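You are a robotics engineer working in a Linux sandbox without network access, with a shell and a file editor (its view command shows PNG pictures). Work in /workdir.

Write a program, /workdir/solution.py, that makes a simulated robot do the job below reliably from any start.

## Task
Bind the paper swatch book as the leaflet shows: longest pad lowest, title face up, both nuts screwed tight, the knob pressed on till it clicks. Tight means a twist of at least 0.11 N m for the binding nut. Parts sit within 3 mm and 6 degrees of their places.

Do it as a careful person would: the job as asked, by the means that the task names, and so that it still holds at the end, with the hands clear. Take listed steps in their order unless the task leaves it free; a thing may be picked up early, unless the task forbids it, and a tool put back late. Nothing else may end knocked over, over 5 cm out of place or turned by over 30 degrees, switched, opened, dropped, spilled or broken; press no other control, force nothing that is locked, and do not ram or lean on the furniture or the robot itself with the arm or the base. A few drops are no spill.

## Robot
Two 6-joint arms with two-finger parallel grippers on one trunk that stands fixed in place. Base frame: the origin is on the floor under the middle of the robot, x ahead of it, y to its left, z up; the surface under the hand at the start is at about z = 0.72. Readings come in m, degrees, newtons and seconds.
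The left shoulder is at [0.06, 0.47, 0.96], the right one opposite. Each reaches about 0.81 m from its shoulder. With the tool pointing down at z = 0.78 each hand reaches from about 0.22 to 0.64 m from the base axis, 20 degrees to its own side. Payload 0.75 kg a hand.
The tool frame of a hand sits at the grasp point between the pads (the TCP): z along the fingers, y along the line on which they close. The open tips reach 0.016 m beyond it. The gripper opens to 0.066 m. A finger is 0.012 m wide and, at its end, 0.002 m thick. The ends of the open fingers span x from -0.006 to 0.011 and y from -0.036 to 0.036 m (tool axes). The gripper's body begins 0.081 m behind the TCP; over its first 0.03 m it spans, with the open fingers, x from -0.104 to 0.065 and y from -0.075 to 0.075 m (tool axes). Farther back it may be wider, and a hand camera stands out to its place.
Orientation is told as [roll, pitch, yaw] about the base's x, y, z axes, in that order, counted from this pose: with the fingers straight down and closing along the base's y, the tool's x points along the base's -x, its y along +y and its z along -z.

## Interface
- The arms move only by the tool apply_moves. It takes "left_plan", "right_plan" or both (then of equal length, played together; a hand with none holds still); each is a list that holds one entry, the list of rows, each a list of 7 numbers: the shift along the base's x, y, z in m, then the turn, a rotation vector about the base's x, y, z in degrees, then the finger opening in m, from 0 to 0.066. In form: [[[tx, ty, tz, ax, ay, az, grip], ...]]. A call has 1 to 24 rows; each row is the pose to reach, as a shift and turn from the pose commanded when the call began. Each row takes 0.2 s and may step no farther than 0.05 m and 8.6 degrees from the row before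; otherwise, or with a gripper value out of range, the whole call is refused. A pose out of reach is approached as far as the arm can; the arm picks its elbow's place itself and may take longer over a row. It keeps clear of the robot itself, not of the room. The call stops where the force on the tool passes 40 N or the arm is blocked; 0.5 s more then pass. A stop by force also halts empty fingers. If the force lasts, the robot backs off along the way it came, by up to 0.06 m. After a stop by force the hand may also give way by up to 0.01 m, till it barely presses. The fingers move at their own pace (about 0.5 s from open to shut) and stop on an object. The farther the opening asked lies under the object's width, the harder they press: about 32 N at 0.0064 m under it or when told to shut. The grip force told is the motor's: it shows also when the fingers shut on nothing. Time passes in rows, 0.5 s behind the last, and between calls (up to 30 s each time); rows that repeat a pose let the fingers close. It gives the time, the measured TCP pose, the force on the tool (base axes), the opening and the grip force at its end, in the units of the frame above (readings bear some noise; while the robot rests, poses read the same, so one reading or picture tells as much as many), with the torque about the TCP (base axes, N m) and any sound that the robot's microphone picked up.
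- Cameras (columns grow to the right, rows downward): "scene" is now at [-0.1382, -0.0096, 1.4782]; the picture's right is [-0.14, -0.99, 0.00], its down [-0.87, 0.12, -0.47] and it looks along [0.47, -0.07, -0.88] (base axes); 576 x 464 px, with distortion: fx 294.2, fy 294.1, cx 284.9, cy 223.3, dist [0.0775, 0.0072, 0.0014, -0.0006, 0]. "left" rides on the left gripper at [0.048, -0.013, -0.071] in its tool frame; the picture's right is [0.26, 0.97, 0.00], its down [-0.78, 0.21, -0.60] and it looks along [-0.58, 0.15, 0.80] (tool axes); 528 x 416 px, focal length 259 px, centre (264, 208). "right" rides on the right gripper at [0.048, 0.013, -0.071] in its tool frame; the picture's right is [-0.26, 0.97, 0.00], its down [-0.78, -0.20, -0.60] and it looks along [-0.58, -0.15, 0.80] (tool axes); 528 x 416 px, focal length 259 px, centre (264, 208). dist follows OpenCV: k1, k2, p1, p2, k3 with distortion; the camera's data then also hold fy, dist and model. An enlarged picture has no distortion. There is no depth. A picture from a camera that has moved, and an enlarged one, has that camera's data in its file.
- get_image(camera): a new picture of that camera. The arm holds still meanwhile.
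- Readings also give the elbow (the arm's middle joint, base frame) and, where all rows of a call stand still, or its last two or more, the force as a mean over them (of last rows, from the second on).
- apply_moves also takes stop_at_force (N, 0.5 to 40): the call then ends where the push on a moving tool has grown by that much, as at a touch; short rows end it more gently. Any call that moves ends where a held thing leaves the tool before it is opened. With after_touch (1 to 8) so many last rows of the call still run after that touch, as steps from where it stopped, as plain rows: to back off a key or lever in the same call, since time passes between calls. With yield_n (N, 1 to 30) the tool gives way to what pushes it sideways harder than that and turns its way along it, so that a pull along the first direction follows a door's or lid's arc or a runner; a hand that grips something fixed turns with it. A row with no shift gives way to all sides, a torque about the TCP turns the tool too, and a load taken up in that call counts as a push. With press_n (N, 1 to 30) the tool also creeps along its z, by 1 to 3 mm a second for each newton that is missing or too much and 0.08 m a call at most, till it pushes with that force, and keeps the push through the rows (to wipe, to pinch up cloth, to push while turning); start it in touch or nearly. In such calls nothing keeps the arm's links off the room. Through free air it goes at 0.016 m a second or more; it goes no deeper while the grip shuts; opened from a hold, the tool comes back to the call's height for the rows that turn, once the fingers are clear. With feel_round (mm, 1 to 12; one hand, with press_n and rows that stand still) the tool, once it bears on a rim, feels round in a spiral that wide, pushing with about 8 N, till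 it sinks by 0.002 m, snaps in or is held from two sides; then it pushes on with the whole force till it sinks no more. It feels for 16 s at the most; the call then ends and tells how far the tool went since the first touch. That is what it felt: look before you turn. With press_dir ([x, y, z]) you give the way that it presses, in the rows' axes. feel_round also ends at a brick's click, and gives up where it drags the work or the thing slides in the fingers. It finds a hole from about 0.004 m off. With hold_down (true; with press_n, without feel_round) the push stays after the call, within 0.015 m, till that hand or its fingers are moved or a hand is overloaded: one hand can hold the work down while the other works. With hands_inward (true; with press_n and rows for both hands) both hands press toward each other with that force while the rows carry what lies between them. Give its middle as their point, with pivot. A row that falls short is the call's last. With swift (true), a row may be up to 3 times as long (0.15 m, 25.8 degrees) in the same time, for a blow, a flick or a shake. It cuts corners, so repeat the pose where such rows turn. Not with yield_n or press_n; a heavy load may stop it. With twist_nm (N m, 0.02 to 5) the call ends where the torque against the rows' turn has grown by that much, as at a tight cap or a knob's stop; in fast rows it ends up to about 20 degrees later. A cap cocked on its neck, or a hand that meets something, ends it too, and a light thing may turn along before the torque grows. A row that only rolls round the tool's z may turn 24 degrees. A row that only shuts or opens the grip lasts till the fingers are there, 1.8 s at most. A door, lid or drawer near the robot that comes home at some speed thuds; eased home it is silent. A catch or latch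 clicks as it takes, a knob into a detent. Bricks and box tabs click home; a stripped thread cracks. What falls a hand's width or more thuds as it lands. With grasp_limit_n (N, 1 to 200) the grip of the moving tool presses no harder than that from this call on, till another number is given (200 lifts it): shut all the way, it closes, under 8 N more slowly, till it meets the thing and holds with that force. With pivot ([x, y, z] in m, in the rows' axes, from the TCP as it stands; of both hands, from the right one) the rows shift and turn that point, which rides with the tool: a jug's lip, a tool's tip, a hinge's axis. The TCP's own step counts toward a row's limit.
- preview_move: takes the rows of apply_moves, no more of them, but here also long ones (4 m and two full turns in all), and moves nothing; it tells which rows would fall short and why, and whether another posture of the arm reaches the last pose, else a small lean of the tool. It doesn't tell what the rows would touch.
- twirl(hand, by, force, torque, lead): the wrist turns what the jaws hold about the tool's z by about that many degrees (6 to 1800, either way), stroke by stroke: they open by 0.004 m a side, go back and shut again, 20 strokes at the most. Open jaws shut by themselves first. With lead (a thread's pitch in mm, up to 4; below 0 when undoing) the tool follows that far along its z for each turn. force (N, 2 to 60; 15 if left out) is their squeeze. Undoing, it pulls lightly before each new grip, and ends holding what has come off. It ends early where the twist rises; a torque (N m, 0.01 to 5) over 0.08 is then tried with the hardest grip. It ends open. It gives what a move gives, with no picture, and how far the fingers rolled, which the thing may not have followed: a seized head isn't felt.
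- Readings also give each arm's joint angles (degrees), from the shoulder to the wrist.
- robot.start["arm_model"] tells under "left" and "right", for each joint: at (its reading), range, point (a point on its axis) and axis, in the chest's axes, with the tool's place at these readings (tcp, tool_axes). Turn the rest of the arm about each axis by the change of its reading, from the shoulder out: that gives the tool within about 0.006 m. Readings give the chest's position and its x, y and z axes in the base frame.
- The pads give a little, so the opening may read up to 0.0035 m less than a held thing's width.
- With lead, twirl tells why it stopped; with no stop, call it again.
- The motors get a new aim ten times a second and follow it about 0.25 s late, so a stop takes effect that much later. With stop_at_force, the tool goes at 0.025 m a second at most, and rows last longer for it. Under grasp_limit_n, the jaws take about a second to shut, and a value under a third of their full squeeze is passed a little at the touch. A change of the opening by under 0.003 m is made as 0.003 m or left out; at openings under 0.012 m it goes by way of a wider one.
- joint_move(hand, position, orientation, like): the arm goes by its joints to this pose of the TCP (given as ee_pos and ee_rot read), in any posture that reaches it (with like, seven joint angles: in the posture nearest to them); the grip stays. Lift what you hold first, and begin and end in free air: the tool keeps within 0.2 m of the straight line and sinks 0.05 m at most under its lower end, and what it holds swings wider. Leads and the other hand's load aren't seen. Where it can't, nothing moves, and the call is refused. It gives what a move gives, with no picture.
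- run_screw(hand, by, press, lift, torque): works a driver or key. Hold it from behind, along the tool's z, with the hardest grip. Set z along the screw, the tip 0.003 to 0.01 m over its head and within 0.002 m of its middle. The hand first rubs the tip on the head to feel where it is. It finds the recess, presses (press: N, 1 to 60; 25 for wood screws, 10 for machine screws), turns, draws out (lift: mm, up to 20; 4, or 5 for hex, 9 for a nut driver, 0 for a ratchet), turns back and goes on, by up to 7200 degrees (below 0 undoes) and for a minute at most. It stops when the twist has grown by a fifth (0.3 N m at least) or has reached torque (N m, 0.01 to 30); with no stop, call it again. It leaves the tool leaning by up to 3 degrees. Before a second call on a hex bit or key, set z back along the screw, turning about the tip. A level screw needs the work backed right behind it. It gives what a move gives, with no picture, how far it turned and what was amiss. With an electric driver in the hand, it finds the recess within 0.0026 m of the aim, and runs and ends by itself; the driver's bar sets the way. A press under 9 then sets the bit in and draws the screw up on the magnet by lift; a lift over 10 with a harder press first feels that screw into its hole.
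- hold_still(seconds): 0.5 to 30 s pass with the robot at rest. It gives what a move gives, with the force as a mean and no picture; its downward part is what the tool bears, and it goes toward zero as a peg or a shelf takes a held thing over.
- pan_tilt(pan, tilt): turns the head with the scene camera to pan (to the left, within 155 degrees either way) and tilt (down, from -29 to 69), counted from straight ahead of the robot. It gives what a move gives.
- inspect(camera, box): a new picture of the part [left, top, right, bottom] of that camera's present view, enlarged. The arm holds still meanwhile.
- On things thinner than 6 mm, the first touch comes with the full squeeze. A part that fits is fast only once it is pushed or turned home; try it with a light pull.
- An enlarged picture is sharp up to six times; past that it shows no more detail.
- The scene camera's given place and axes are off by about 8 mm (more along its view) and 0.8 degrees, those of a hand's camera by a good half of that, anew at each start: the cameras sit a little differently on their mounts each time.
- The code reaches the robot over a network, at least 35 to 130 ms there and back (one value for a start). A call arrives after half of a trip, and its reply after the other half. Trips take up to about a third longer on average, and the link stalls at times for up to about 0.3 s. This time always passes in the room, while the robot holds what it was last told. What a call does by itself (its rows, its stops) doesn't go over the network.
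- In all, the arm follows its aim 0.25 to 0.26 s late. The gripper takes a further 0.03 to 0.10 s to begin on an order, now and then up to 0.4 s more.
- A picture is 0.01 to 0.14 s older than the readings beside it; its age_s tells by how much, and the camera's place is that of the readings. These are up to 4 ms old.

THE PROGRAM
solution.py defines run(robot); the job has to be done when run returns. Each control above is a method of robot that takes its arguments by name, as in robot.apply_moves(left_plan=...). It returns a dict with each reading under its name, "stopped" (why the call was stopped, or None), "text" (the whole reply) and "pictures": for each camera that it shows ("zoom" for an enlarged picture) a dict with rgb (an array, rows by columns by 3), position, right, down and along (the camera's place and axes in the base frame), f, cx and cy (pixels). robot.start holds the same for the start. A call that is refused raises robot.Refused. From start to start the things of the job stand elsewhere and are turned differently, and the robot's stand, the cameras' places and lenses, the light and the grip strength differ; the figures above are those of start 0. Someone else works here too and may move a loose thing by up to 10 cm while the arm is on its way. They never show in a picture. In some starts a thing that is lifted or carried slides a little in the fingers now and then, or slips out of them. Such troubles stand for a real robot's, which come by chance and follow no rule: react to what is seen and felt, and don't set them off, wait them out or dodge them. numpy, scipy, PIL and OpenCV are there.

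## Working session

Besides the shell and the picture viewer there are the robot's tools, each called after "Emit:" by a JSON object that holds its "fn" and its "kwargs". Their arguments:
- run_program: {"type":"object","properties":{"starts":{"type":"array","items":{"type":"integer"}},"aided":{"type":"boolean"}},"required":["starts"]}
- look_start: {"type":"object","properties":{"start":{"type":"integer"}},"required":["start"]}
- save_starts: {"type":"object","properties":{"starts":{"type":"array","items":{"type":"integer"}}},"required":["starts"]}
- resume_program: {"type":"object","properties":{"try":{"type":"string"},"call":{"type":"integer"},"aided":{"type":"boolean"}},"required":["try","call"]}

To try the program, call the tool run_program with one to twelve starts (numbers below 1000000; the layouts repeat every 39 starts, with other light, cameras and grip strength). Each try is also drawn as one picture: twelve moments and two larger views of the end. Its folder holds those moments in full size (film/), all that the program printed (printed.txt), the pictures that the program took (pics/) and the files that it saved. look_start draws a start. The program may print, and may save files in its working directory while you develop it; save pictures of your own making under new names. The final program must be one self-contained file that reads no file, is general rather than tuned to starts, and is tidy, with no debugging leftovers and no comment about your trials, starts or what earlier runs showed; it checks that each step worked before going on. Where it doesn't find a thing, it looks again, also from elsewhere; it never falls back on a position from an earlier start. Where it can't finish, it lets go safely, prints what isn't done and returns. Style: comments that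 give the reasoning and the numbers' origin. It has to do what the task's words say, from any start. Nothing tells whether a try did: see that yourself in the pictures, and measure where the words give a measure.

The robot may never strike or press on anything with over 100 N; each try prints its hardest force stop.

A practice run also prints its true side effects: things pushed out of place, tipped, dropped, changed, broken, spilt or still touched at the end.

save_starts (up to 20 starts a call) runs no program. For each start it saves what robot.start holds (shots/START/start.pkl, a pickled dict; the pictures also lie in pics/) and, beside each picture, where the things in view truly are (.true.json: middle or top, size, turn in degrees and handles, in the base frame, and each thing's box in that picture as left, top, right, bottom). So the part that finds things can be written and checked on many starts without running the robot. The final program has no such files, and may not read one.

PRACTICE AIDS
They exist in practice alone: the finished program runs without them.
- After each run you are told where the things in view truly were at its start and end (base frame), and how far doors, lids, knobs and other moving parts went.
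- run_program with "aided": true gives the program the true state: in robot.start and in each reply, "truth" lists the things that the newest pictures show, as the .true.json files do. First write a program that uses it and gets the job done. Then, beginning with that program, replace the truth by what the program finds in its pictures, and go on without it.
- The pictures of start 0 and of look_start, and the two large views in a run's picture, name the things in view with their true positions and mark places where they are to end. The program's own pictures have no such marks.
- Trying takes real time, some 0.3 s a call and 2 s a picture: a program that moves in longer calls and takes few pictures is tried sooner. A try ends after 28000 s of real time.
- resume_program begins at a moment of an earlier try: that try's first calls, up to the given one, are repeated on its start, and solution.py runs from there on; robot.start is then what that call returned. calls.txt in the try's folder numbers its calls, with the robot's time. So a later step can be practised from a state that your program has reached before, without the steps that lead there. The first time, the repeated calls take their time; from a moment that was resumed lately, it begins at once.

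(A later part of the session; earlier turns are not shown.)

```bash
cd /workdir; cat src/g_job.py
```

```text
# ------------------------------------------------------------------------------------- the job

# Fingertips' x, y, z, heading outward and lean for each hand's survey, on the left. The views overlap
# and differ in height, roll and lean, so that each joint's offset shows in them.
SURVEY = [(0.34, 0.30, 0.90, 180, 0), (0.36, 0.28, 0.88, 80, 0), (0.37, 0.08, 0.91, -5, 18), (0.42, 0.20, 0.82, 0, 10),
          (0.48, 0.10, 0.90, -12, 30), (0.58, 0.20, 0.89, -8, 32), (0.47, 0.24, 0.92, 0, 28), (0.56, 0.36, 0.90, 30, 28),
          (0.45, 0.38, 0.91, 50, 25), (0.33, 0.38, 0.91, 40, 18)]
# Sideways offsets for the successive tries at getting a hole over a post's tip or shoulder.
PECKS = 0.7 * MM * np.array([(0, 0), (0, 0), (-1, 0), (0, 0), (0, -1), (0, 1), (1, 0), (-1, -1), (-1, 1), (1, -1), (1, 1), (0, 0)])
PARK = (0.27, 0.41, 0.95, 15, 8)


def on_own_side(arm, x, y, z, heading, lean):
    return hand_pose((x, y * arm.side, z), heading * arm.side * DEG, lean * DEG)


class Job:
    def __init__(self, robot):
        self.robot, self.kit = robot, Kit()
        self.arms = [Arm(robot, name) for name in ("left", "right")]
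        self.active, self.doubts = None, []

    # ---- moving about

    def use(self, arm):
        """One hand works at a time; the other waits out of its way and out of its pictures."""
        if self.active not in (None, arm):
            self.travel(self.active, on_own_side(self.active, *PARK))
        self.active = arm

    def travel(self, arm, goal):
        """Rise, move over by the joints' shortest way, and sink: as low as is safe, in case the load falls."""
        terrain = self.kit.terrain(without=arm.part)
        points = np.vstack([finger_cloud(arm.reading("grip_width")), BODY] + ([arm.held(arm.part.underside)] if arm.part else []))
        start, end = arm.q, arm.joints_for(goal)
        n = 1 + int(max(np.linalg.norm(goal.p - arm.tool.p) / (25 * MM), np.abs(end - start).max() / (6 * DEG)))
        tools = [arm.tool_at(start + (end - start) * i / n) for i in range(n + 1)]
        heights = maximum_filter([max(tool.p[2] - terrain.room(tool(points), 14 * MM) + 14 * MM, z)
                                  for tool, z in zip(tools, np.linspace(arm.tool.p[2], goal.p[2], n + 1))], 5)
        path = [tool.raised(z - tool.p[2]) for tool, z in zip(tools, heights)]
        if arm.adrift:
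            arm.straight(path[0])
            arm.go(path[0])
        # The arm trails its rows and would cut the corners, so it pauses at both.
        self.check(arm, arm.follow([path[0]] * 2 + path + [path[-1], goal]))

    @staticmethod
    def check(arm, reply):
        if arm.part and arm.reading("grip_width") < arm.part.width - 5 * MM:
            part, arm.part = arm.part, None
            part.pose = arm.tool @ arm.held
            raise Lost("the %s is no longer between the fingers" % part.name)
        if reply["stopped"]:
            raise Trouble("the %s arm was stopped: %s" % (arm.name, reply["stopped"]))

    # ---- looking

    def survey(self):
        views = []
        for arm in self.arms:
            arm.go(on_own_side(arm, *PARK))
        for arm in self.arms:
            for pose in SURVEY:
                arm.go(on_own_side(arm, *pose))
                views.append(arm.look())
            arm.go(on_own_side(arm, *PARK))
            seat_camera(arm, views[-len(SURVEY):])
        sheets = self.kit.find_sheets(views, calibrate(self.arms, views))
        refine_calibration(self.arms, views, sheets)
        self.kit.find_book(views)
        if not self.kit.book:
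            raise Trouble("the back cover was not found")
        self.kit.find(self.kit.nuts + [self.kit.knob], views)

    def look_around(self, point):
        """A view of this point by whichever hand can take one, or None."""
        for lean, turn, back, arm in itertools.product((25, 10, 38), (25, -25, 60, -60), (0.04, 0.1), self.arms):
            heading = np.arctan2(*(point - arm.chain.shoulder)[1::-1]) + turn * DEG
            tool = hand_pose((*point[:2], TABLE_Z + 0.13) - rot_z(heading) @ (back, 0, 0), heading, lean * DEG)
            if arm.reaches(tool) and tool(BODY)[:, 0].max() < self.kit.jig((0.2, 0, 0))[0]:
                self.use(arm)
                self.travel(arm, tool)
                return arm.look()

    def search(self, part, around):
        """Find a part anew: near where it was, from more and more sides, then all over the table."""
        views = []
        for offset in [] if around is None else [(0, 0), (0.03, 0.08), (0.03, -0.08), (-0.08, 0), (0.08, 0)]:
            views += filter(None, [self.look_around(around + (*offset, 0))])
            self.kit.find([part], views, around)
            if part.pose:
                return
        for y in np.linspace(-0.54, 0.42, 9):
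            views = list(filter(None, (self.look_around(np.array([x, y, 0])) for x in (0.3, 0.42, 0.54, 0.64))))
            self.kit.find([part], views)
            if part.pose:
                return
        raise Trouble("the %s was not found" % part.name)

    def confirm(self, arm, part, reach):
        """Measure a lying part from close by; it may have been moved."""
        view = arm.look()
        doubt = doubt_of(reach, 0.7 * MM, 3 * DEG * bool(part.length), 2 * DEG * (part.pose.tilt > DEG))
        starts = [part.pose, scan(view, [part.pose], part.outline, square(2 * reach, 0.5 * MM))]
        share, pose = best_fit([view], starts, part.outline, doubt, reach)
        note("confirm", part, pose, share)
        if share < 0.55:
            raise Lost("the %s is not where it was seen" % part.name)
        part.pose = pose

    def measure_held(self, arm, views):
        """Where the part sits in the fingers. They fix it sideways, but it may slide, and a sheet may swing."""
        part = arm.part
        if part.length:
            doubt, swings = np.array([3 * MM, 0.7 * MM, 1.5 * MM, DEG, 4 * DEG, DEG]), (0, -8, 8, -18, 18)
        else:
            doubt, swings = np.array([3 * MM, 0.7 * MM, 0.1 * MM, 0, 0, 0]), [0]
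        starts = [arm.tool @ arm.held @ Pose((slide * MM, 0, 0), rot_y(swing * DEG)) for swing in swings for slide in (0, -5, 5)]
        share, pose = best_fit(views, starts, part.outline, doubt)
        note("held", part, pose, share, (arm.tool @ arm.held).inv() @ pose)
        if share < 0.5:
            raise Trouble("the %s is not seen in the fingers" % part.name)
        arm.held = arm.tool.inv() @ pose

    def measure_book(self, view, part, level=False):
        """Locate the posts or the pin that this part goes on: the back cover shifts in its jig."""
        kit = self.kit
        sides = () if part is kit.knob else (-1,) if part is kit.nuts[1] else (-1, 1)
        outline = posts_outline(POST_TOP - kit.seat(part).p[2], sides) if sides else pin_outline
        # Only two posts tell the turn and, by their spacing, the distance.
        both = len(sides) == 2 and not level
        poses = [kit.book @ flat(0, 0, z * MM, yaw * DEG) for z, yaw in grid((-1.5, 0, 1.5), (-0.7, 0, 0.7)) if both or z == yaw == 0]
        book = scan(view, poses, outline, square(4 * MM, 0.25 * MM))
        book = fit([view], book, outline, doubt_of(MM, MM * both, 0.5 * DEG * both), 0.6 * MM)
        share, in_view = support([view], book, outline)
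        note("book", part, book, share, in_view)
        if share < 0.6 or in_view < 0.3:
            raise Trouble("the place for the %s is not seen" % part.name)
        kit.book = book

    # ---- taking and setting down

    def take(self, part, grip):
        arm, part.pose = grip.arm, grip.pose
        self.use(arm)
        arm.fingers(grip.opening)
        self.travel(arm, (part.pose @ grip.hold).raised(HOVER))
        self.confirm(arm, part, 5 * MM)
        arm.settle((part.pose @ grip.hold).raised(part.height + 7 * MM - lowest_of(grip.hold)), 1.3 * MM)
        self.confirm(arm, part, 3 * MM)
        tool = part.pose @ grip.hold
        if abs(lowest_of(grip.hold)) < 0.1 * MM:
            arm.touch_down(tool)
        elif abs(arm.straight(tool)) > 1.2 * MM:
            arm.straight(tool)
        self.confirm(arm, part, 3 * MM)
        # Gently first, so that the part is centred and not squeezed out.
        arm.fingers(0, 8)
        width = arm.fingers(0)
        note("grip", part, width, (arm.tool @ grip.hold.inv()).inv() @ part.pose)
        if abs(width - part.width + MM) > 2 * MM:
            raise Lost("the fingers closed to %.1f mm on the %s" % (width / MM, part.name))
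        off = (grip.hold @ arm.tool.inv() @ part.pose).p
        arm.part, arm.held = part, grip.hold.inv() @ Pose((off[0], 0, off[2]))

    def let_go(self, arm, opening):
        """Open the fingers and draw them straight up."""
        arm.part.pose, arm.part = arm.tool @ arm.held, None
        arm.fingers(opening)
        arm.straight(arm.tool.raised(HOVER), True)

    def lay_down(self, arm, grip):
        part = arm.part
        self.travel(arm, grip.pose.raised(20 * MM) @ arm.held.inv())
        self.measure_held(arm, [arm.look()])
        tool = grip.pose @ arm.held.inv()
        arm.settle(tool.raised(8 * MM), 1.3 * MM)
        ground = self.kit.terrain(without=part).room(tool(finger_cloud(part.width)), 3 * MM)
        arm.straight(tool.raised(max(0.5 * MM - ground, 0 if part.length else -MM)))
        self.let_go(arm, grip.opening)
        part.pose = grip.pose

    # ---- fitting

    def thread(self, arm, grip):
        """Bring the held part's holes over their posts or pin, and slide it down as far as it goes by itself."""
        part, kit = arm.part, self.kit
        seat = Pose(kit.seat(part).p, kit.book.R.T @ grip.pose.R)
        top = (PIN_TOP if part is kit.knob else POST_TOP) - seat.p[2]

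        def tool_for(height, x=0.0, y=0.0):
            return kit.book @ seat @ Pose((x, y, height)) @ arm.held.inv()

        def place():
            return ((kit.book @ seat).inv() @ arm.tool @ arm.held).p

        def line_up(move):
            # Just short of the posts, one picture shows both: the camera's errors drop out.
            back = (HEAD if part.length else part.radius) + 12 * MM
            move(tool_for(top + 8 * MM, -back))
            self.check(arm, arm.reply)
            close = arm.look((kit.book @ seat)((-back / 2, 0, top)), 3 if part is kit.knob else 2.2)
            self.measure_held(arm, [close, arm.look()] if part.length > 30 * MM else [close])
            close.hide((arm.tool @ arm.held)(part.corners))
            self.measure_book(close, part, felt)
            arm.straight(tool_for(top + 11 * MM), True)

        felt = False
        line_up(lambda tool: self.travel(arm, tool))
        if not part.length:
            # Pictures tell a round part's height badly, so its foot first feels for the tip, beside the bore.
            arm.settle(tool_for(top + 6 * MM, 0, 5 * MM), 1.3 * MM)
            arm.touch_down(tool_for(top + MM, 0, 5 * MM))
            note("felt", part, (place() - top * UP) / MM, arm.reading("ft_force"))
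            arm.held, felt = arm.tool.inv() @ (arm.tool @ arm.held).raised(top - place()[2]), True
            arm.straight(tool_for(top + 11 * MM, 0, 5 * MM))
            line_up(arm.straight)
        # The chamfers catch a hole from 1.4 mm off. A miss shows as the hand staying up; then it tries anew.
        for attempt, offset in enumerate(PECKS):
            if attempt and attempt % 3 == 0:
                line_up(arm.straight)
            arm.settle(tool_for(top + 4 * MM, *offset), 0.9 * MM)
            hover = place()
            arm.straight(tool_for(top - 6 * MM, *offset))
            note("entered", part, (hover - top * UP) / MM, (place() - top * UP) / MM, arm.reading("ft_force"))
            self.check(arm, arm.reply)
            if place()[2] < top - (2.5 * MM if part.length else 2 * MM):
                break
            arm.straight(tool_for(top + 11 * MM))
        else:
            raise Trouble("the %s does not go on" % part.name)
        if not part.length:
            arm.straight(tool_for(top - 8 * MM, *offset))
            return
        # The fingertips end on the sheet below. Where the sheet catches sooner, it is raised and tried again.
        lowest, offsets = max(-lowest_of(arm.held.inv()), 0), iter(PECKS)
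        offset = next(offsets)
        while place()[2] > lowest + 1.5 * MM:
            before = place()[2]
            arm.straight(tool_for(max(before - 8 * MM, lowest - 2 * MM), *offset))
            self.check(arm, arm.reply)
            if place()[2] > max(before - 2 * MM, lowest + 1.5 * MM):
                note("caught", part, (place() - top * UP) / MM, lowest - top, arm.reading("ft_force"))
                offset = next(offsets, None)
                if offset is None:
                    break
                arm.straight(tool_for(before + 4 * MM, *offset))
        note("down", part, place() / MM, lowest, arm.reading("ft_force"))

    def check_seated(self, arm, part):
        """A sheet must lie flat on the one below, and not hang by its holes from the posts' shoulder."""
        view, seat = arm.look(), self.kit.book @ self.kit.seat(part)
        outline = top_outline(part.length, part.height)
        pose = fit([view], seat, outline, doubt_of(MM, 2 * MM, 1.5 * DEG, 2 * DEG), 2 * MM)
        share = support([view], pose, outline)[0]
        pitch = rotvec(seat.R.T @ pose.R)[1]
        note("seated", part, share, seat.inv() @ pose)
        if share < 0.5:
            raise Lost("the %s is not seen in its place" % part.name)
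        if part is not self.kit.strip and pitch < -2.4 * DEG:
            part.pose = pose
            raise Trouble("the %s hangs on the posts" % part.name)

    def locate_nut(self, arm, part, tools):
        """A nut on its post, seen from these poses of the hand that is to turn it."""
        kit, views = self.kit, []
        expected = (kit.book @ kit.seat(part)).raised(THREAD)
        for tool in tools:
            self.travel(arm, tool)
            views.append(arm.look(expected.p, 2.5))
        starts = (scan(view, [expected.raised(-down)], nut_outline, square(6 * MM, 0.5 * MM))
                  for down in (0, THREAD) for view in views)
        share, pose = best_fit(views, starts, nut_outline, doubt_of(2 * MM, 3 * MM))
        note("nut", arm.name, share, expected.inv() @ pose)
        if share < 0.5:
            self.measure_book(views[-1], part)               # only a bare post shows that the nut has gone
            raise Lost("the %s is not on its post" % part.name)
        kit.book = kit.book.shifted((pose.p - expected.p) * (1, 1, 0))
        return pose

    def screw(self, part):
        """Run a nut down its post stroke by stroke, and on till the fingers slip round it.

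        The full grip slips at about 0.006 N m for each newton, which is tight and yet spares the thread.
        """
        arm, hold, turns = Planner(self.kit, self.arms, part).strokes()
        nut, opening = (self.kit.book @ self.kit.seat(part)).raised(THREAD), part.width + 7 * MM

        def tools(turns, height):
            return [nut @ Pose((0, 0, height), rot_z(turn)) @ hold for turn in turns]

        def stroke(turns, height, grip=True):
            """Swing back, grip and turn; gives the torque about the post at the end."""
            self.check(arm, arm.follow(tools(turns[::-1], height)))
            if grip and abs(arm.fingers(0) - part.width + MM) > 2 * MM:
                raise Trouble("the fingers miss the %s on its post" % part.name)
            self.check(arm, arm.follow(tools(turns, height)))
            torque = (arm.reading("ft_torque") + np.cross(arm.tool.p - nut.p, arm.reading("ft_force")))[2]
            note("stroke", len(turns), "%.2f %.2f" % (torque, arm.reading("ft_torque")[2]), arm.miss(tools(turns, height)[-1]) / MM, arm.reading("finger_force"))
            arm.fingers(opening)
            return torque

        self.use(arm)
        arm.fingers(part.width + 20 * MM)
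        nut = self.locate_nut(arm, part, tools((turns[-13:][0], turns[-1]), 20 * MM))
        arm.fingers(opening)
        arm.settle(tools(turns, 14 * MM)[-1], 1.3 * MM)
        arm.straight(tools(turns, 0)[-1])
        # The torque reading holds the joints' friction and scatters by 0.03 N m, so means are compared. The
        # strokes for that are short: in a long slip the nut rolls toward the fingers' edge.
        idle = np.mean([stroke(turns[-5:], 0, False) for _ in range(6)])
        twist = 0
        for down in np.arange(0, THREAD + 3 * PITCH, PITCH * (turns[0] - turns[-1]) / (2 * np.pi)):
            height = -min(down, THREAD)
            if twist > TIGHT / 2 or stroke(turns, height) - idle > TIGHT / 2:
                twist = np.mean([stroke(turns[-5:], height) for _ in range(4)]) - idle
                note("twist", "%.3f %.3f" % (twist, idle))
                if twist > 1.1 * TIGHT:
                    break
        if twist < TIGHT / 2:
            raise Trouble("the %s does not get tight" % part.name)
        print("The %s is screwed down, with a twist of %.2f N m." % (part.name, twist))
        if twist < TIGHT:
            self.doubts.append("the %s may not be tight enough" % part.name)

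    def press_home(self, part):
        """Push the knob on with the fingertips, harder and harder till it clicks."""
        planner = Planner(self.kit, self.arms, part)
        part.pose = self.kit.book @ self.kit.seat(part).raised(1.5 * MM)      # it rests that high before the click
        grip = min((planner.grip(arm, part.pose, hand_pose((0, 0, part.height), 0, 0)) for arm in self.arms), key=first)
        arm, part.pose = grip.arm, grip.pose
        self.use(arm)
        arm.fingers(part.width + 14 * MM)
        self.travel(arm, (part.pose @ grip.hold).raised(15 * MM))
        self.confirm(arm, part, 5 * MM)
        arm.fingers(6 * MM)                                  # a little apart, they keep it upright
        arm.settle((part.pose @ grip.hold).raised(5 * MM), 0.9 * MM)
        arm.touch_down(part.pose @ grip.hold)
        pushes = arm.push(range(4, 40, 4))                   # the robot stops at 40 N
        while not self.clicked() and not arm.adrift and next(pushes, None):
            note("push", arm.miss(part.pose @ grip.hold) / MM, arm.reading("ft_force"))
        arm.straight(arm.tool.raised(HOVER))
        if not self.clicked():
            raise Trouble("the knob did not click")

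    def clicked(self):
        return any(word in arm.heard for arm in self.arms for word in ("snap", "click"))

    def mount(self, part):
        """Bring one part to its seat and make it fast, going on from what is seen whenever a step fails."""
        around, set_on = None, False
        for _ in range(10):
            try:
                if not part.pose:
                    self.search(part, around)
                if not set_on:
                    take, give, last = Planner(self.kit, self.arms, part).plan()
                    note("plan", part, take, give)
                    self.take(part, take)
                    if not last:
                        self.lay_down(take.arm, give)
                        continue
                    take.arm.heard = ""
                    self.thread(take.arm, give)
                    self.let_go(take.arm, min(give.opening, WIDTH + 9 * MM))
                    set_on = not part.length
                if part.length:
                    self.check_seated(take.arm, part)
                elif part is self.kit.knob:
                    self.press_home(part)
                else:
                    self.screw(part)
                part.pose, part.fitted = self.kit.book @ self.kit.seat(part), True
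                note("fitted", part)
                return
            except Trouble as trouble:
                print("%s; trying again" % trouble)
                self.free_hand(part)
                if isinstance(trouble, Lost):
                    around, part.pose, set_on = part.pose.p, None, False
        raise Trouble("the %s could not be fitted" % part.name)

    def free_hand(self, part):
        """Lay down what the working hand holds, and open it."""
        arm = self.active
        if arm and arm.part:
            self.lay_down(arm, Planner(self.kit, self.arms, part).aside(arm))
        elif arm:
            arm.fingers(OPEN if part.length else part.width + 7 * MM)

    def run(self):
        try:
            self.survey()
            for part in self.kit.parts:
                self.mount(part)
        except Trouble as trouble:
            print("Stopped: %s." % trouble)
        self.use(None)
        left = self.doubts + ["the %s is not fitted" % part.name for part in self.kit.parts if not part.fitted]
        print("Not done: %s." % ", ".join(left) if left else "The swatch book is bound.")


def run(robot):
    Job(robot).run()
```

```bash
cd /workdir; cat src/c_vision.py src/d_survey.py
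```

```text
# ------------------------------------------------------------------------ outlines of the parts
# An outline is a function of the camera's place in the part's frame. It gives points on the edges
# that show from there, and the edges' directions. A sheet's frame and the book's have their origin
# between the holes, at the underside, with x toward the near end; a round part's is at its foot.

def join(*edges):
    return np.vstack([e[0] for e in edges]), np.vstack([e[1] for e in edges])


def line(a, b, step=3 * MM):
    a, b = np.array(a), np.array(b)
    n = max(2, int(np.linalg.norm(b - a) / step))
    return a + np.linspace(0, 1, n)[:, None] * (b - a), np.tile(unit(b - a), (n, 1))


def circle(x, y, z, r, n=16):
    a = np.arange(n) * 2 * np.pi / n
    return np.c_[x + r * np.cos(a), y + r * np.sin(a), np.full(n, z)], np.c_[-np.sin(a), np.cos(a), 0 * a]


def slab(eye, x0, x1, half, top, bottom):
    """The sides of a slab, without its rounded corners: the lower edge where the side shows."""
    c = 4 * MM
    sides = [line((x0 + c, y, z), (x1 - c, y, z)) for y in (-half, half)
             for z in [bottom if eye[1] / y > 1 else top]]
    ends = [line((x, c - half, z), (x, half - c, z)) for x, shows in ((x0, eye[0] < x0), (x1, eye[0] > x1))
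            for z in [bottom if shows else top]]
    return sides + ends


def silhouette(eye, profile, x=0.0, y=0.0, step=1.5 * MM):
    """The outline of a convex round body: the hull of its circles as seen from the eye."""
    points = np.vstack([circle(x, y, z, r, 48)[0] for r, z in profile])
    seen = np.float32((points - eye)[:, :2] / (points - eye)[:, 2:] * (profile[-1][1] - eye[2]))
    order = cv2.convexHull(seen, returnPoints=False)[:, 0]
    order = np.r_[order, order[0]]
    length = np.r_[0, np.cumsum(np.linalg.norm(np.diff(seen[order], axis=0), axis=1))]
    at = np.arange(0, length[-1], step)
    here, ahead, behind = (np.transpose([np.interp(at + d, length, c, period=length[-1]) for c in points[order].T])
                           for d in (0, step / 3, -step / 3))
    return here, unit(ahead - behind)


def beside(eye, edges, centre, radius, side=1):
    """Those edges that, seen from the eye, lie outside a level circle; inside it with `side` -1."""
    points, ways = edges
    crossing = points + (eye - points) * ((centre[2] - points[:, 2]) / (eye[2] - points[:, 2]))[:, None]
    keep = side * (np.linalg.norm(crossing - centre, axis=1) - radius) > 0
    return points[keep], ways[keep]


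def sheet_outline(length, thick):
    def outline(eye):
        # A hole's wall has the sheet's colour, so the clear edge is that of what shows through both rims.
        rims = [beside(eye, circle(0, y, z, HOLE_R, 20), (0, y, thick - z), HOLE_R, -1)
                for y in (-HOLE_Y, HOLE_Y) for z in (0, thick)]
        return join(*slab(eye, HEAD - length, HEAD, WIDTH / 2, thick, 0), *rims)
    return outline


def top_outline(length, thick):
    """A sheet's upper edges alone: on the stack, its lower ones merge with the next sheet's."""
    return lambda eye: join(*slab(eye, HEAD - length, HEAD, WIDTH / 2, thick, thick))


def back_outline(eye):
    return join(*slab(eye, HEAD - BACK_LENGTH, HEAD, WIDTH / 2, BACK_TOP, BACK_TOP),
                *slab(eye, JIG_X - JIG_HALF[0], JIG_X + JIG_HALF[0], JIG_HALF[1], JIG_TOP, 0))


def stud_outline(eye, x, y, profile):
    """A post or the pin: its silhouette without the foot, and the rim of its flat tip."""
    points, ways = silhouette(eye, profile, x, y, 0.7 * MM)
    keep = points[:, 2] > profile[0, 1] + 0.1 * MM
    return join((points[keep], ways[keep]), circle(x, y, profile[-1, 1], profile[-1, 0], 20))


def posts_outline(bare, sides=(-1, 1)):
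    """The posts, of which the length `bare` shows; lower down than 20 mm they tell nothing more."""
    profile = np.vstack([(POST_R, POST_TOP - min(bare, 20 * MM)), POST_TIP])
    return lambda eye: join(*(stud_outline(eye, 0, side * HOLE_Y, profile) for side in sides))


def pin_outline(eye):
    return stud_outline(eye, PIN_X, 0, PIN)


def nut_outline(eye):
    return join(silhouette(eye, NUT), circle(0, 0, NUT[-1, 1], NUT_BORE, 24))


def knob_outline(eye):
    return join(*(beside(eye, silhouette(eye, own, step=MM), height * UP, radius + 0.5 * MM)
                  for own, (radius, height) in ((KNOB_HEAD, KNOB_NECK[0]), (KNOB_NECK, KNOB_HEAD[2]))))


# ------------------------------------------------------------------------------------ pictures

def edge_field(tones):
    """Each pixel's edge direction as a doubled angle, the same for a step up and down; weak edges count less."""
    tones = cv2.GaussianBlur(tones, (0, 0), 0.5)
    slope = (cv2.Sobel(tones, cv2.CV_32F, 0, 1) + 1j * cv2.Sobel(tones, cv2.CV_32F, 1, 0)) / 8
    return np.sum(slope ** 2, 2) / (np.sum(np.abs(slope) ** 2, 2) + 0.25 ** 2)


class View:
    """A hand camera's picture. Its pose follows the arm's calibration, also a later one."""

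    def __init__(self, arm, picture):
        self.arm, self.q, self.rgb = arm, arm.q, picture["rgb"]
        self.f, self.centre = picture["f"], np.array([picture["cx"], picture["cy"]])
        self.size = np.array(self.rgb.shape[1::-1])
        self.zoom = self.f / arm.robot.start["pictures"][arm.name]["f"]
        self.opening = arm.reading("grip_width")
        # The square root evens out the grain, and the edges' strength in light and shade.
        self.tones = cv2.GaussianBlur(np.sqrt(self.rgb.astype(np.float32) + 4), (0, 0), 0.7)
        self.hidden = np.zeros(self.rgb.shape[:2], np.uint8)
        for side in (-1, 1):
            corners = finger_points(self.opening, side, (0, 66 * MM))
            self.hide(arm.tool(np.vstack([corners, corners[6:] + (-25 * MM, side * 6 * MM, 0)])))   # its base bulges

    @property
    def camera(self):
        return self.arm.tool_at(self.q) @ self.arm.mount

    def camera_slopes(self):
        """How the camera shifts and turns with each number of the calibration."""
        camera, calibration, slopes = self.camera, self.arm.calibration, []
        for nudge in 1e-5 * np.eye(len(calibration)):
            self.arm.calibration = calibration + nudge
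            slopes.append(np.r_[self.camera.p - camera.p, rotvec(self.camera.R @ camera.R.T)] / 1e-5)
        self.arm.calibration = calibration
        return np.transpose(slopes)

    def pixels(self, in_camera):
        return self.centre + self.f * in_camera[..., :2] / np.maximum(in_camera[..., 2:], 5 * MM)

    def project(self, points):
        return self.pixels(self.camera.inv()(points))

    def hide(self, corners):
        """Leave out what lies behind the body with these corners, and 1 mm round it."""
        hull = cv2.convexHull(np.int32(self.project(corners)))
        cv2.fillConvexPoly(self.hidden, hull, 1)
        cv2.polylines(self.hidden, [hull], True, 1, 1 + int(5 * self.zoom))

    def clear(self, pixels):
        """Which pixels lie well within the picture and are not hidden."""
        inside = np.all((pixels > 5) & (pixels < self.size - 5), axis=-1)
        return inside & (self.sample(self.hidden, pixels, cv2.INTER_NEAREST) == 0)

    @staticmethod
    def sample(image, pixels, how=cv2.INTER_LINEAR):
        at = np.float32(np.clip(pixels, -9999, 9999) - 0.5).reshape(len(pixels), -1, 2)
        return cv2.remap(image, at, None, how).reshape(pixels.shape[:-1] + image.shape[2:])

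    def colour(self, points):
        return np.median(self.sample(self.rgb, self.project(points)), axis=0) + 1.0

    def edges(self, pose, outline, reach):
        """Look across the outline, up to `reach` to either side, for the edges in the picture.

        Gives the outline's points in view, the pixels found, their normals and which are real.
        """
        to_camera = self.camera.inv() @ pose
        points, ways = outline(to_camera.inv().p)
        pixels = self.pixels(to_camera(points))
        keep = self.clear(pixels)
        points, pixels = points[keep], pixels[keep]
        if not keep.any():
            return points, pixels, pixels, np.zeros(0, bool)
        along = unit(self.pixels(to_camera(points + 0.1 * MM * ways[keep])) - pixels)
        normal = along[:, ::-1] * (1, -1)
        reach = max(1.5, reach * self.f / np.median(to_camera(points)[:, 2]))
        steps = np.arange(-reach - 2, reach + 2, 0.5)
        across = pixels[:, None] + steps[:, None] * normal[:, None]
        profile = sum(self.sample(self.tones, across + k * along[:, None]) for k in (-1, 0, 1)) / 3
        slope = 2 * np.linalg.norm(gaussian_filter1d(profile, 1.2 * self.zoom ** 0.4, axis=1, order=1), axis=2)
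        peaks = slope[:, 1:-1] * (slope[:, 1:-1] >= np.maximum(slope[:, :-2], slope[:, 2:]))
        best = np.argmax(np.sqrt(peaks) * np.exp(-0.7 * (steps[1:-1] / reach) ** 2), axis=1)
        rows = np.arange(len(points))
        low, top, high = (slope[rows, best + k] for k in range(3))
        offset = steps[best + 1] + 0.25 * (low - high) / np.minimum(low - 2 * top + high, -1e-6)
        real = peaks[rows, best] > 0.16 / self.zoom ** 0.3           # grain and cork stay under this
        return points, pixels + np.clip(offset, -reach - 2, reach + 2)[:, None] * normal, normal, real


def misses(view, pose, points, pixels, normal):
    """How far the found edges lie from the outline, in pixels of the plain picture."""
    return np.sum((view.project(pose(points)) - pixels) * normal, axis=1) / view.zoom ** 0.6


def support(views, pose, outline):
    """The share of the outline in view that lies on edges, and the share that is in view."""
    on_edge = in_view = 0
    for view in views:
        points, pixels, normal, real = view.edges(pose, outline, 0.5 * MM)
        on_edge += np.sum(real & (np.abs(misses(view, pose, points, pixels, normal)) < 0.9))
        in_view += len(points)
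    return on_edge / max(in_view, 1), in_view / len(outline(pose.inv()(views[0].camera.p))[0]) / len(views)


def edge_terms(view, pose, points, pixels, normal, real, search):
    """For a least squares step: the misses, their weights and their slopes by a shift of the points."""
    camera = view.camera
    local = camera.inv()(pose(points))
    scale = view.f / local[:, 2] / view.zoom ** 0.6
    slope = scale[:, None] * np.c_[normal, -np.sum(normal * local[:, :2], 1) / local[:, 2]] @ camera.R.T
    miss = misses(view, pose, points, pixels, normal)
    # Edges are good to about half a pixel; the far-off ones belong to something else.
    return miss, real / 0.5 ** 2 / (1 + (miss / np.maximum(0.5, scale * search / 3)) ** 2), slope


def fit(views, pose, outline, doubt, reach=3 * MM):
    """Move the outline onto the edges in the views, searching less widely in each round.

    `doubt` tells how far the pose may be off: a shift along its own axes, then a turn about them.
    """
    start, change, doubt = pose, np.zeros(6), np.maximum(doubt, 1e-7)
    for search in np.geomspace(reach, 0.4 * MM, 5):
        found = [(view, view.edges(pose, outline, search)) for view in views]
        for _ in range(3):
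            H, b = np.diag(1 / doubt ** 2), -change / doubt ** 2
            for view, edges in found:
                if len(edges[0]):
                    miss, weight, slope = edge_terms(view, pose, *edges, search)
                    J = np.c_[slope @ start.R, np.cross(edges[0], slope @ pose.R)]
                    H, b = H + J.T * weight @ J, b - J.T * weight @ miss
            change = change + np.linalg.solve(H, b)
            pose = start @ Pose(change[:3], rot(change[3:]))
    return pose


def best_fit(views, starts, outline, doubt, reach=3 * MM):
    """The support and the pose of the first clearly good fit from these starts, or else of the best."""
    found = []
    for start in starts:
        pose = fit(views, start, outline, doubt, reach)
        found.append((support(views, pose, outline)[0], pose))
        if found[-1][0] > 0.75:
            break
    return max(found, key=first)


def scan(view, poses, outline, shifts):
    """Of these poses, each shifted along its own axes by each of `shifts`, the one that lies best on edges."""
    field, found = edge_field(view.tones), []
    field = np.dstack([field.real, field.imag])
    for pose in poses:
        to_camera = view.camera.inv() @ pose
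        points, ways = outline(to_camera.inv().p)
        pixels = view.pixels(to_camera(points + shifts[:, None]))
        along = unit(view.pixels(to_camera(points + 0.1 * MM * ways)) - view.pixels(to_camera(points))) @ (1, 1j)
        agreement = (view.sample(field, pixels) @ (1, 1j) * along ** 2).real
        # A hidden point tells nothing either way. Of near equals, the smaller shift is the likelier.
        score = np.where(view.clear(pixels), agreement, 0.4).mean(1) - 0.05 * np.sum(shifts ** 2, 1) / np.max(shifts) ** 2
        found.append((score.max(), pose @ Pose(shifts[score.argmax()])))
    return max(found, key=first)[1]


def square(reach, step, heights=(0,)):
    across = np.arange(-reach, reach + step / 2, step)
    return grid(across, across, heights)


def doubt_of(across, height, yaw=0.0, tilt=0.0):
    return np.array([across, across, height, tilt, tilt, yaw])


class Plan:
    """The views redrawn from straight above, for things at height z, in 1 mm pixels.

    `field` is the mean of their edge fields, in which the edges at other heights blur out.
    """

    def __init__(self, views, z, area=WORKSPACE):
        self.z, self.corner = z, area[0]
        self.shape = tuple(np.int32((area[1] - area[0]) / MM))
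        grid = np.float32(self.place(np.stack(np.mgrid[:self.shape[0], :self.shape[1]], -1)))
        self.field, self.weight = np.zeros(self.shape, np.complex64), np.zeros(self.shape, np.float32)
        for view in views:
            pixels, rays = view.project(grid), grid - view.camera.p
            steep = np.float32(-unit(rays)[..., 2])
            seen = cv2.erode(np.uint8(view.clear(pixels) & (steep > 0.55)), np.ones((9, 9)))
            weight = seen * steep ** 4
            self.field += weight * edge_field(view.sample(view.tones, pixels))
            self.weight += weight
        self.field /= self.weight + 0.02

    def place(self, cells):
        xy = self.corner + np.asarray(cells) * MM
        return np.concatenate([xy, np.full(xy.shape[:-1] + (1,), self.z)], -1)

    def agreement(self, pose, points, ways):
        """How well the edges agree with this piece of an outline (1 at best)."""
        cells = np.clip(np.int32(np.round((pose(points)[:, :2] - self.corner) / MM)), 0, np.array(self.shape) - 1)
        return -np.mean(self.field[tuple(cells.T)] * (ways @ pose.R.T @ (1, -1j, 0)) ** 2).real

    def match(self, points, ways):
        """The agreement with this outline for each place."""
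        size = int(np.abs(points[:, :2]).max() / MM) + 2
        kernel = np.zeros((2 * size + 1,) * 2, np.complex64)
        np.add.at(kernel, tuple(np.int32(np.round(points[:, :2] / MM)).T + size), -(ways @ (1, 1j, 0)) ** 2)
        kernel /= len(points)
        return sum(cv2.filter2D(np.ascontiguousarray(part(self.field)), -1, np.ascontiguousarray(part(kernel)))
                   for part in (np.real, np.imag))

    def peaks(self, score, least):
        """Where the score has its peaks, best first."""
        cells = np.argwhere((score == maximum_filter(score, 9)) & (score > least))
        cells = cells[np.all((cells > 1) & (cells < np.array(self.shape) - 2), axis=1)]
        cells = cells[np.argsort(-score[tuple(cells.T)])]
        slopes = [(score[tuple((cells + d).T)], score[tuple((cells - d).T)]) for d in ((1, 0), (0, 1))]
        fine = [(a - b) / 2 / np.maximum(2 * score[tuple(cells.T)] - a - b, 1e-6) for a, b in slopes]
        return self.place(cells + np.transpose(fine))

    def rings(self, radius, least):
        return self.peaks(self.match(*circle(0, 0, 0, radius, 64)), least)

    def hole_pairs(self, least):
        holes = self.rings(0.87 * HOLE_R, least)[:80]                # seen aslant, they look smaller
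        return [(a, b) for a, b in itertools.combinations(holes, 2)
                if abs(np.linalg.norm(a - b) - 2 * HOLE_Y) < 3.5 * MM]

    def sheets(self, length):
        """Poses, at the plan's height, where a sheet of this length may lie, each with its score."""
        if not hasattr(self, "pairs"):
            self.pairs = self.hole_pairs(0.25)
        left, right, end, head = slab(np.zeros(3), HEAD - length, HEAD, WIDTH / 2, 0, 0)
        sides, found = join(left, right, head), []
        for a, b in self.pairs:
            yaw = np.arctan2(a[0] - b[0], b[1] - a[1])
            poses = [flat(*(a + b) / 2, yaw + turn + bit * DEG) for turn in (0, np.pi) for bit in range(-4, 5)]
            # All sheets agree on the sides as far as they go; the far end tells the length.
            found.append(max((((self.agreement(pose, *sides) + self.agreement(pose, *end)) / 2, pose)
                              for pose in poses), key=first))
        return sorted(found, key=first, reverse=True)

# ------------------------------------------------------------------- calibrating, finding things

# What the task tells of the errors: degrees at the wrist, and 0.5 degrees in the camera's mount.
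CALIBRATION_DOUBT = DEG * np.array([1, 0.8, 0.8, 2.5, 2.5, 2.5, 0.4, 0.4, 0.4])


def seat_camera(arm, views):
    """Find the camera's place on the hand from the fingers, which alone stay sharp in the views' mean."""
    mean = cv2.resize(np.uint8(np.mean([view.rgb for view in views], axis=(0, 3))), None, fx=3, fy=3)
    light = cv2.threshold(mean, 0, 1, cv2.THRESH_OTSU)[1]
    distance = cv2.distanceTransform(light, cv2.DIST_L2, 0) - cv2.distanceTransform(1 - light, cv2.DIST_L2, 0)
    half = views[0].opening / 2
    edge = [(x * TIP_HALF, half, 0) for x in np.linspace(-0.7, 0.7, 8)]
    for d in np.linspace(2 * MM, 14 * MM, 8):
        edge += [(TIP_HALF + 0.21 * d, half + 0.2 * MM + 0.39 * d, -d), (-TIP_HALF - 0.19 * d, half, -d)]
    points = TIPS + np.vstack([edge, np.multiply(edge, (1, -1, 1))])

    def residuals(shift):
        pixels = views[0].pixels(arm.seat.shifted(shift * MM).inv()(points))
        return map_coordinates(distance, (3 * pixels - 0.5).T[::-1], order=1) / 3

    fits = [least_squares(residuals, start, loss="soft_l1") for start in itertools.product((-3.0, 3.0), repeat=3)]
    arm.seat = arm.seat.shifted(min(fits, key=lambda f: f.cost).x * MM)


def on_plane(view, pixels, z):
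    camera = view.camera
    rays = np.c_[(pixels - view.centre) / view.f, np.ones(len(pixels))] @ camera.R.T
    return camera.p + rays * ((z - camera.p[2]) / rays[:, 2:])


def calibrate(arms, views):
    """Fit both arms' calibration so that all views agree on the sheets' holes; gives the board's height."""
    level = TABLE_Z + BOARD_THICK + RISER_TOP + SHEETS[0][2]
    doubt = np.r_[CALIBRATION_DOUBT, CALIBRATION_DOUBT, 5 * MM]

    def apply(x):
        arms[0].calibration, arms[1].calibration = x[:9].copy(), x[9:18].copy()
        return np.vstack([on_plane(view, pixels, level + x[18]) for view, pixels in sights]).reshape(-1, 2, 3)[..., :2]

    def residuals(x):
        holes = apply(x)
        apart = np.linalg.norm(holes[:, 0] - holes[:, 1], axis=1) - 2 * HOLE_Y
        scatter = holes - np.tensordot(same / same.sum(1, keepdims=True), holes, 1)
        return np.r_[scatter.ravel(), apart, 0.3 * MM * x / doubt] / MM

    x = np.zeros(19)
    for radii in ((40 * MM, 20 * MM), (8 * MM, 3 * MM)):
        sights = [(view, view.project(np.array(sorted(pair, key=lambda hole: hole[1] + 0.3 * hole[0]))))
                  for view in views for pair in Plan([view], level + x[18]).hole_pairs(0.5)]
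        if len(sights) < 20:
            raise Trouble("too few sheets in view to calibrate the cameras by")
        for radius in radii:
            middles = apply(x).mean(1)
            same = np.linalg.norm(middles[:, None] - middles, axis=2) < radius
            x = least_squares(residuals, x, loss="soft_l1", f_scale=radius / MM / 15, x_scale=doubt, max_nfev=20).x
        apply(x)
    return TABLE_Z + BOARD_THICK + x[18]



def refine_calibration(arms, views, sheets):
    """Fit the calibration, the sheets' places and their common height to all of their edges."""
    doubt = np.r_[CALIBRATION_DOUBT, CALIBRATION_DOUBT, np.ones(1 + 3 * len(sheets))]
    for search in MM * np.array([4, 3, 2, 2, 1.5, 1, 1, 0.7, 0.5, 0.5]):
        H = np.diag(1 / doubt ** 2)
        b = -H @ np.r_[arms[0].calibration, arms[1].calibration, np.zeros(len(doubt) - 18)]
        for view in views:
            own, camera, motions = 9 * arms.index(view.arm), view.camera, view.camera_slopes()
            for i, sheet in enumerate(sheets):
                edges = view.edges(sheet.pose, sheet.outline, search)
                if len(edges[0]) < 10 or unit(camera.p - sheet.pose.p)[2] < 0.6:
                    continue
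                miss, weight, slope = edge_terms(view, sheet.pose, *edges, search)
                world, J = sheet.pose(edges[0]), np.zeros((len(miss), len(doubt)))
                J[:, own:own + 9] = -np.c_[slope, np.cross(world - camera.p, slope)] @ motions
                J[:, 18] = slope[:, 2]
                J[:, 19 + 3 * i:22 + 3 * i] = np.c_[slope[:, :2], np.cross(world - sheet.pose.p, slope)[:, 2]]
                weight /= 20                     # neighbouring points of an edge err alike
                H, b = H + J.T * weight @ J, b - J.T * weight @ miss
        step = np.linalg.solve(H, b)
        for arm, change in zip(arms, step[:18].reshape(2, 9)):
            arm.calibration = arm.calibration + change
        for sheet, (x, y, yaw) in zip(sheets, step[19:].reshape(-1, 3)):
            sheet.pose = flat(*sheet.pose.p + (x, y, step[18]), sheet.pose.yaw + yaw)
```

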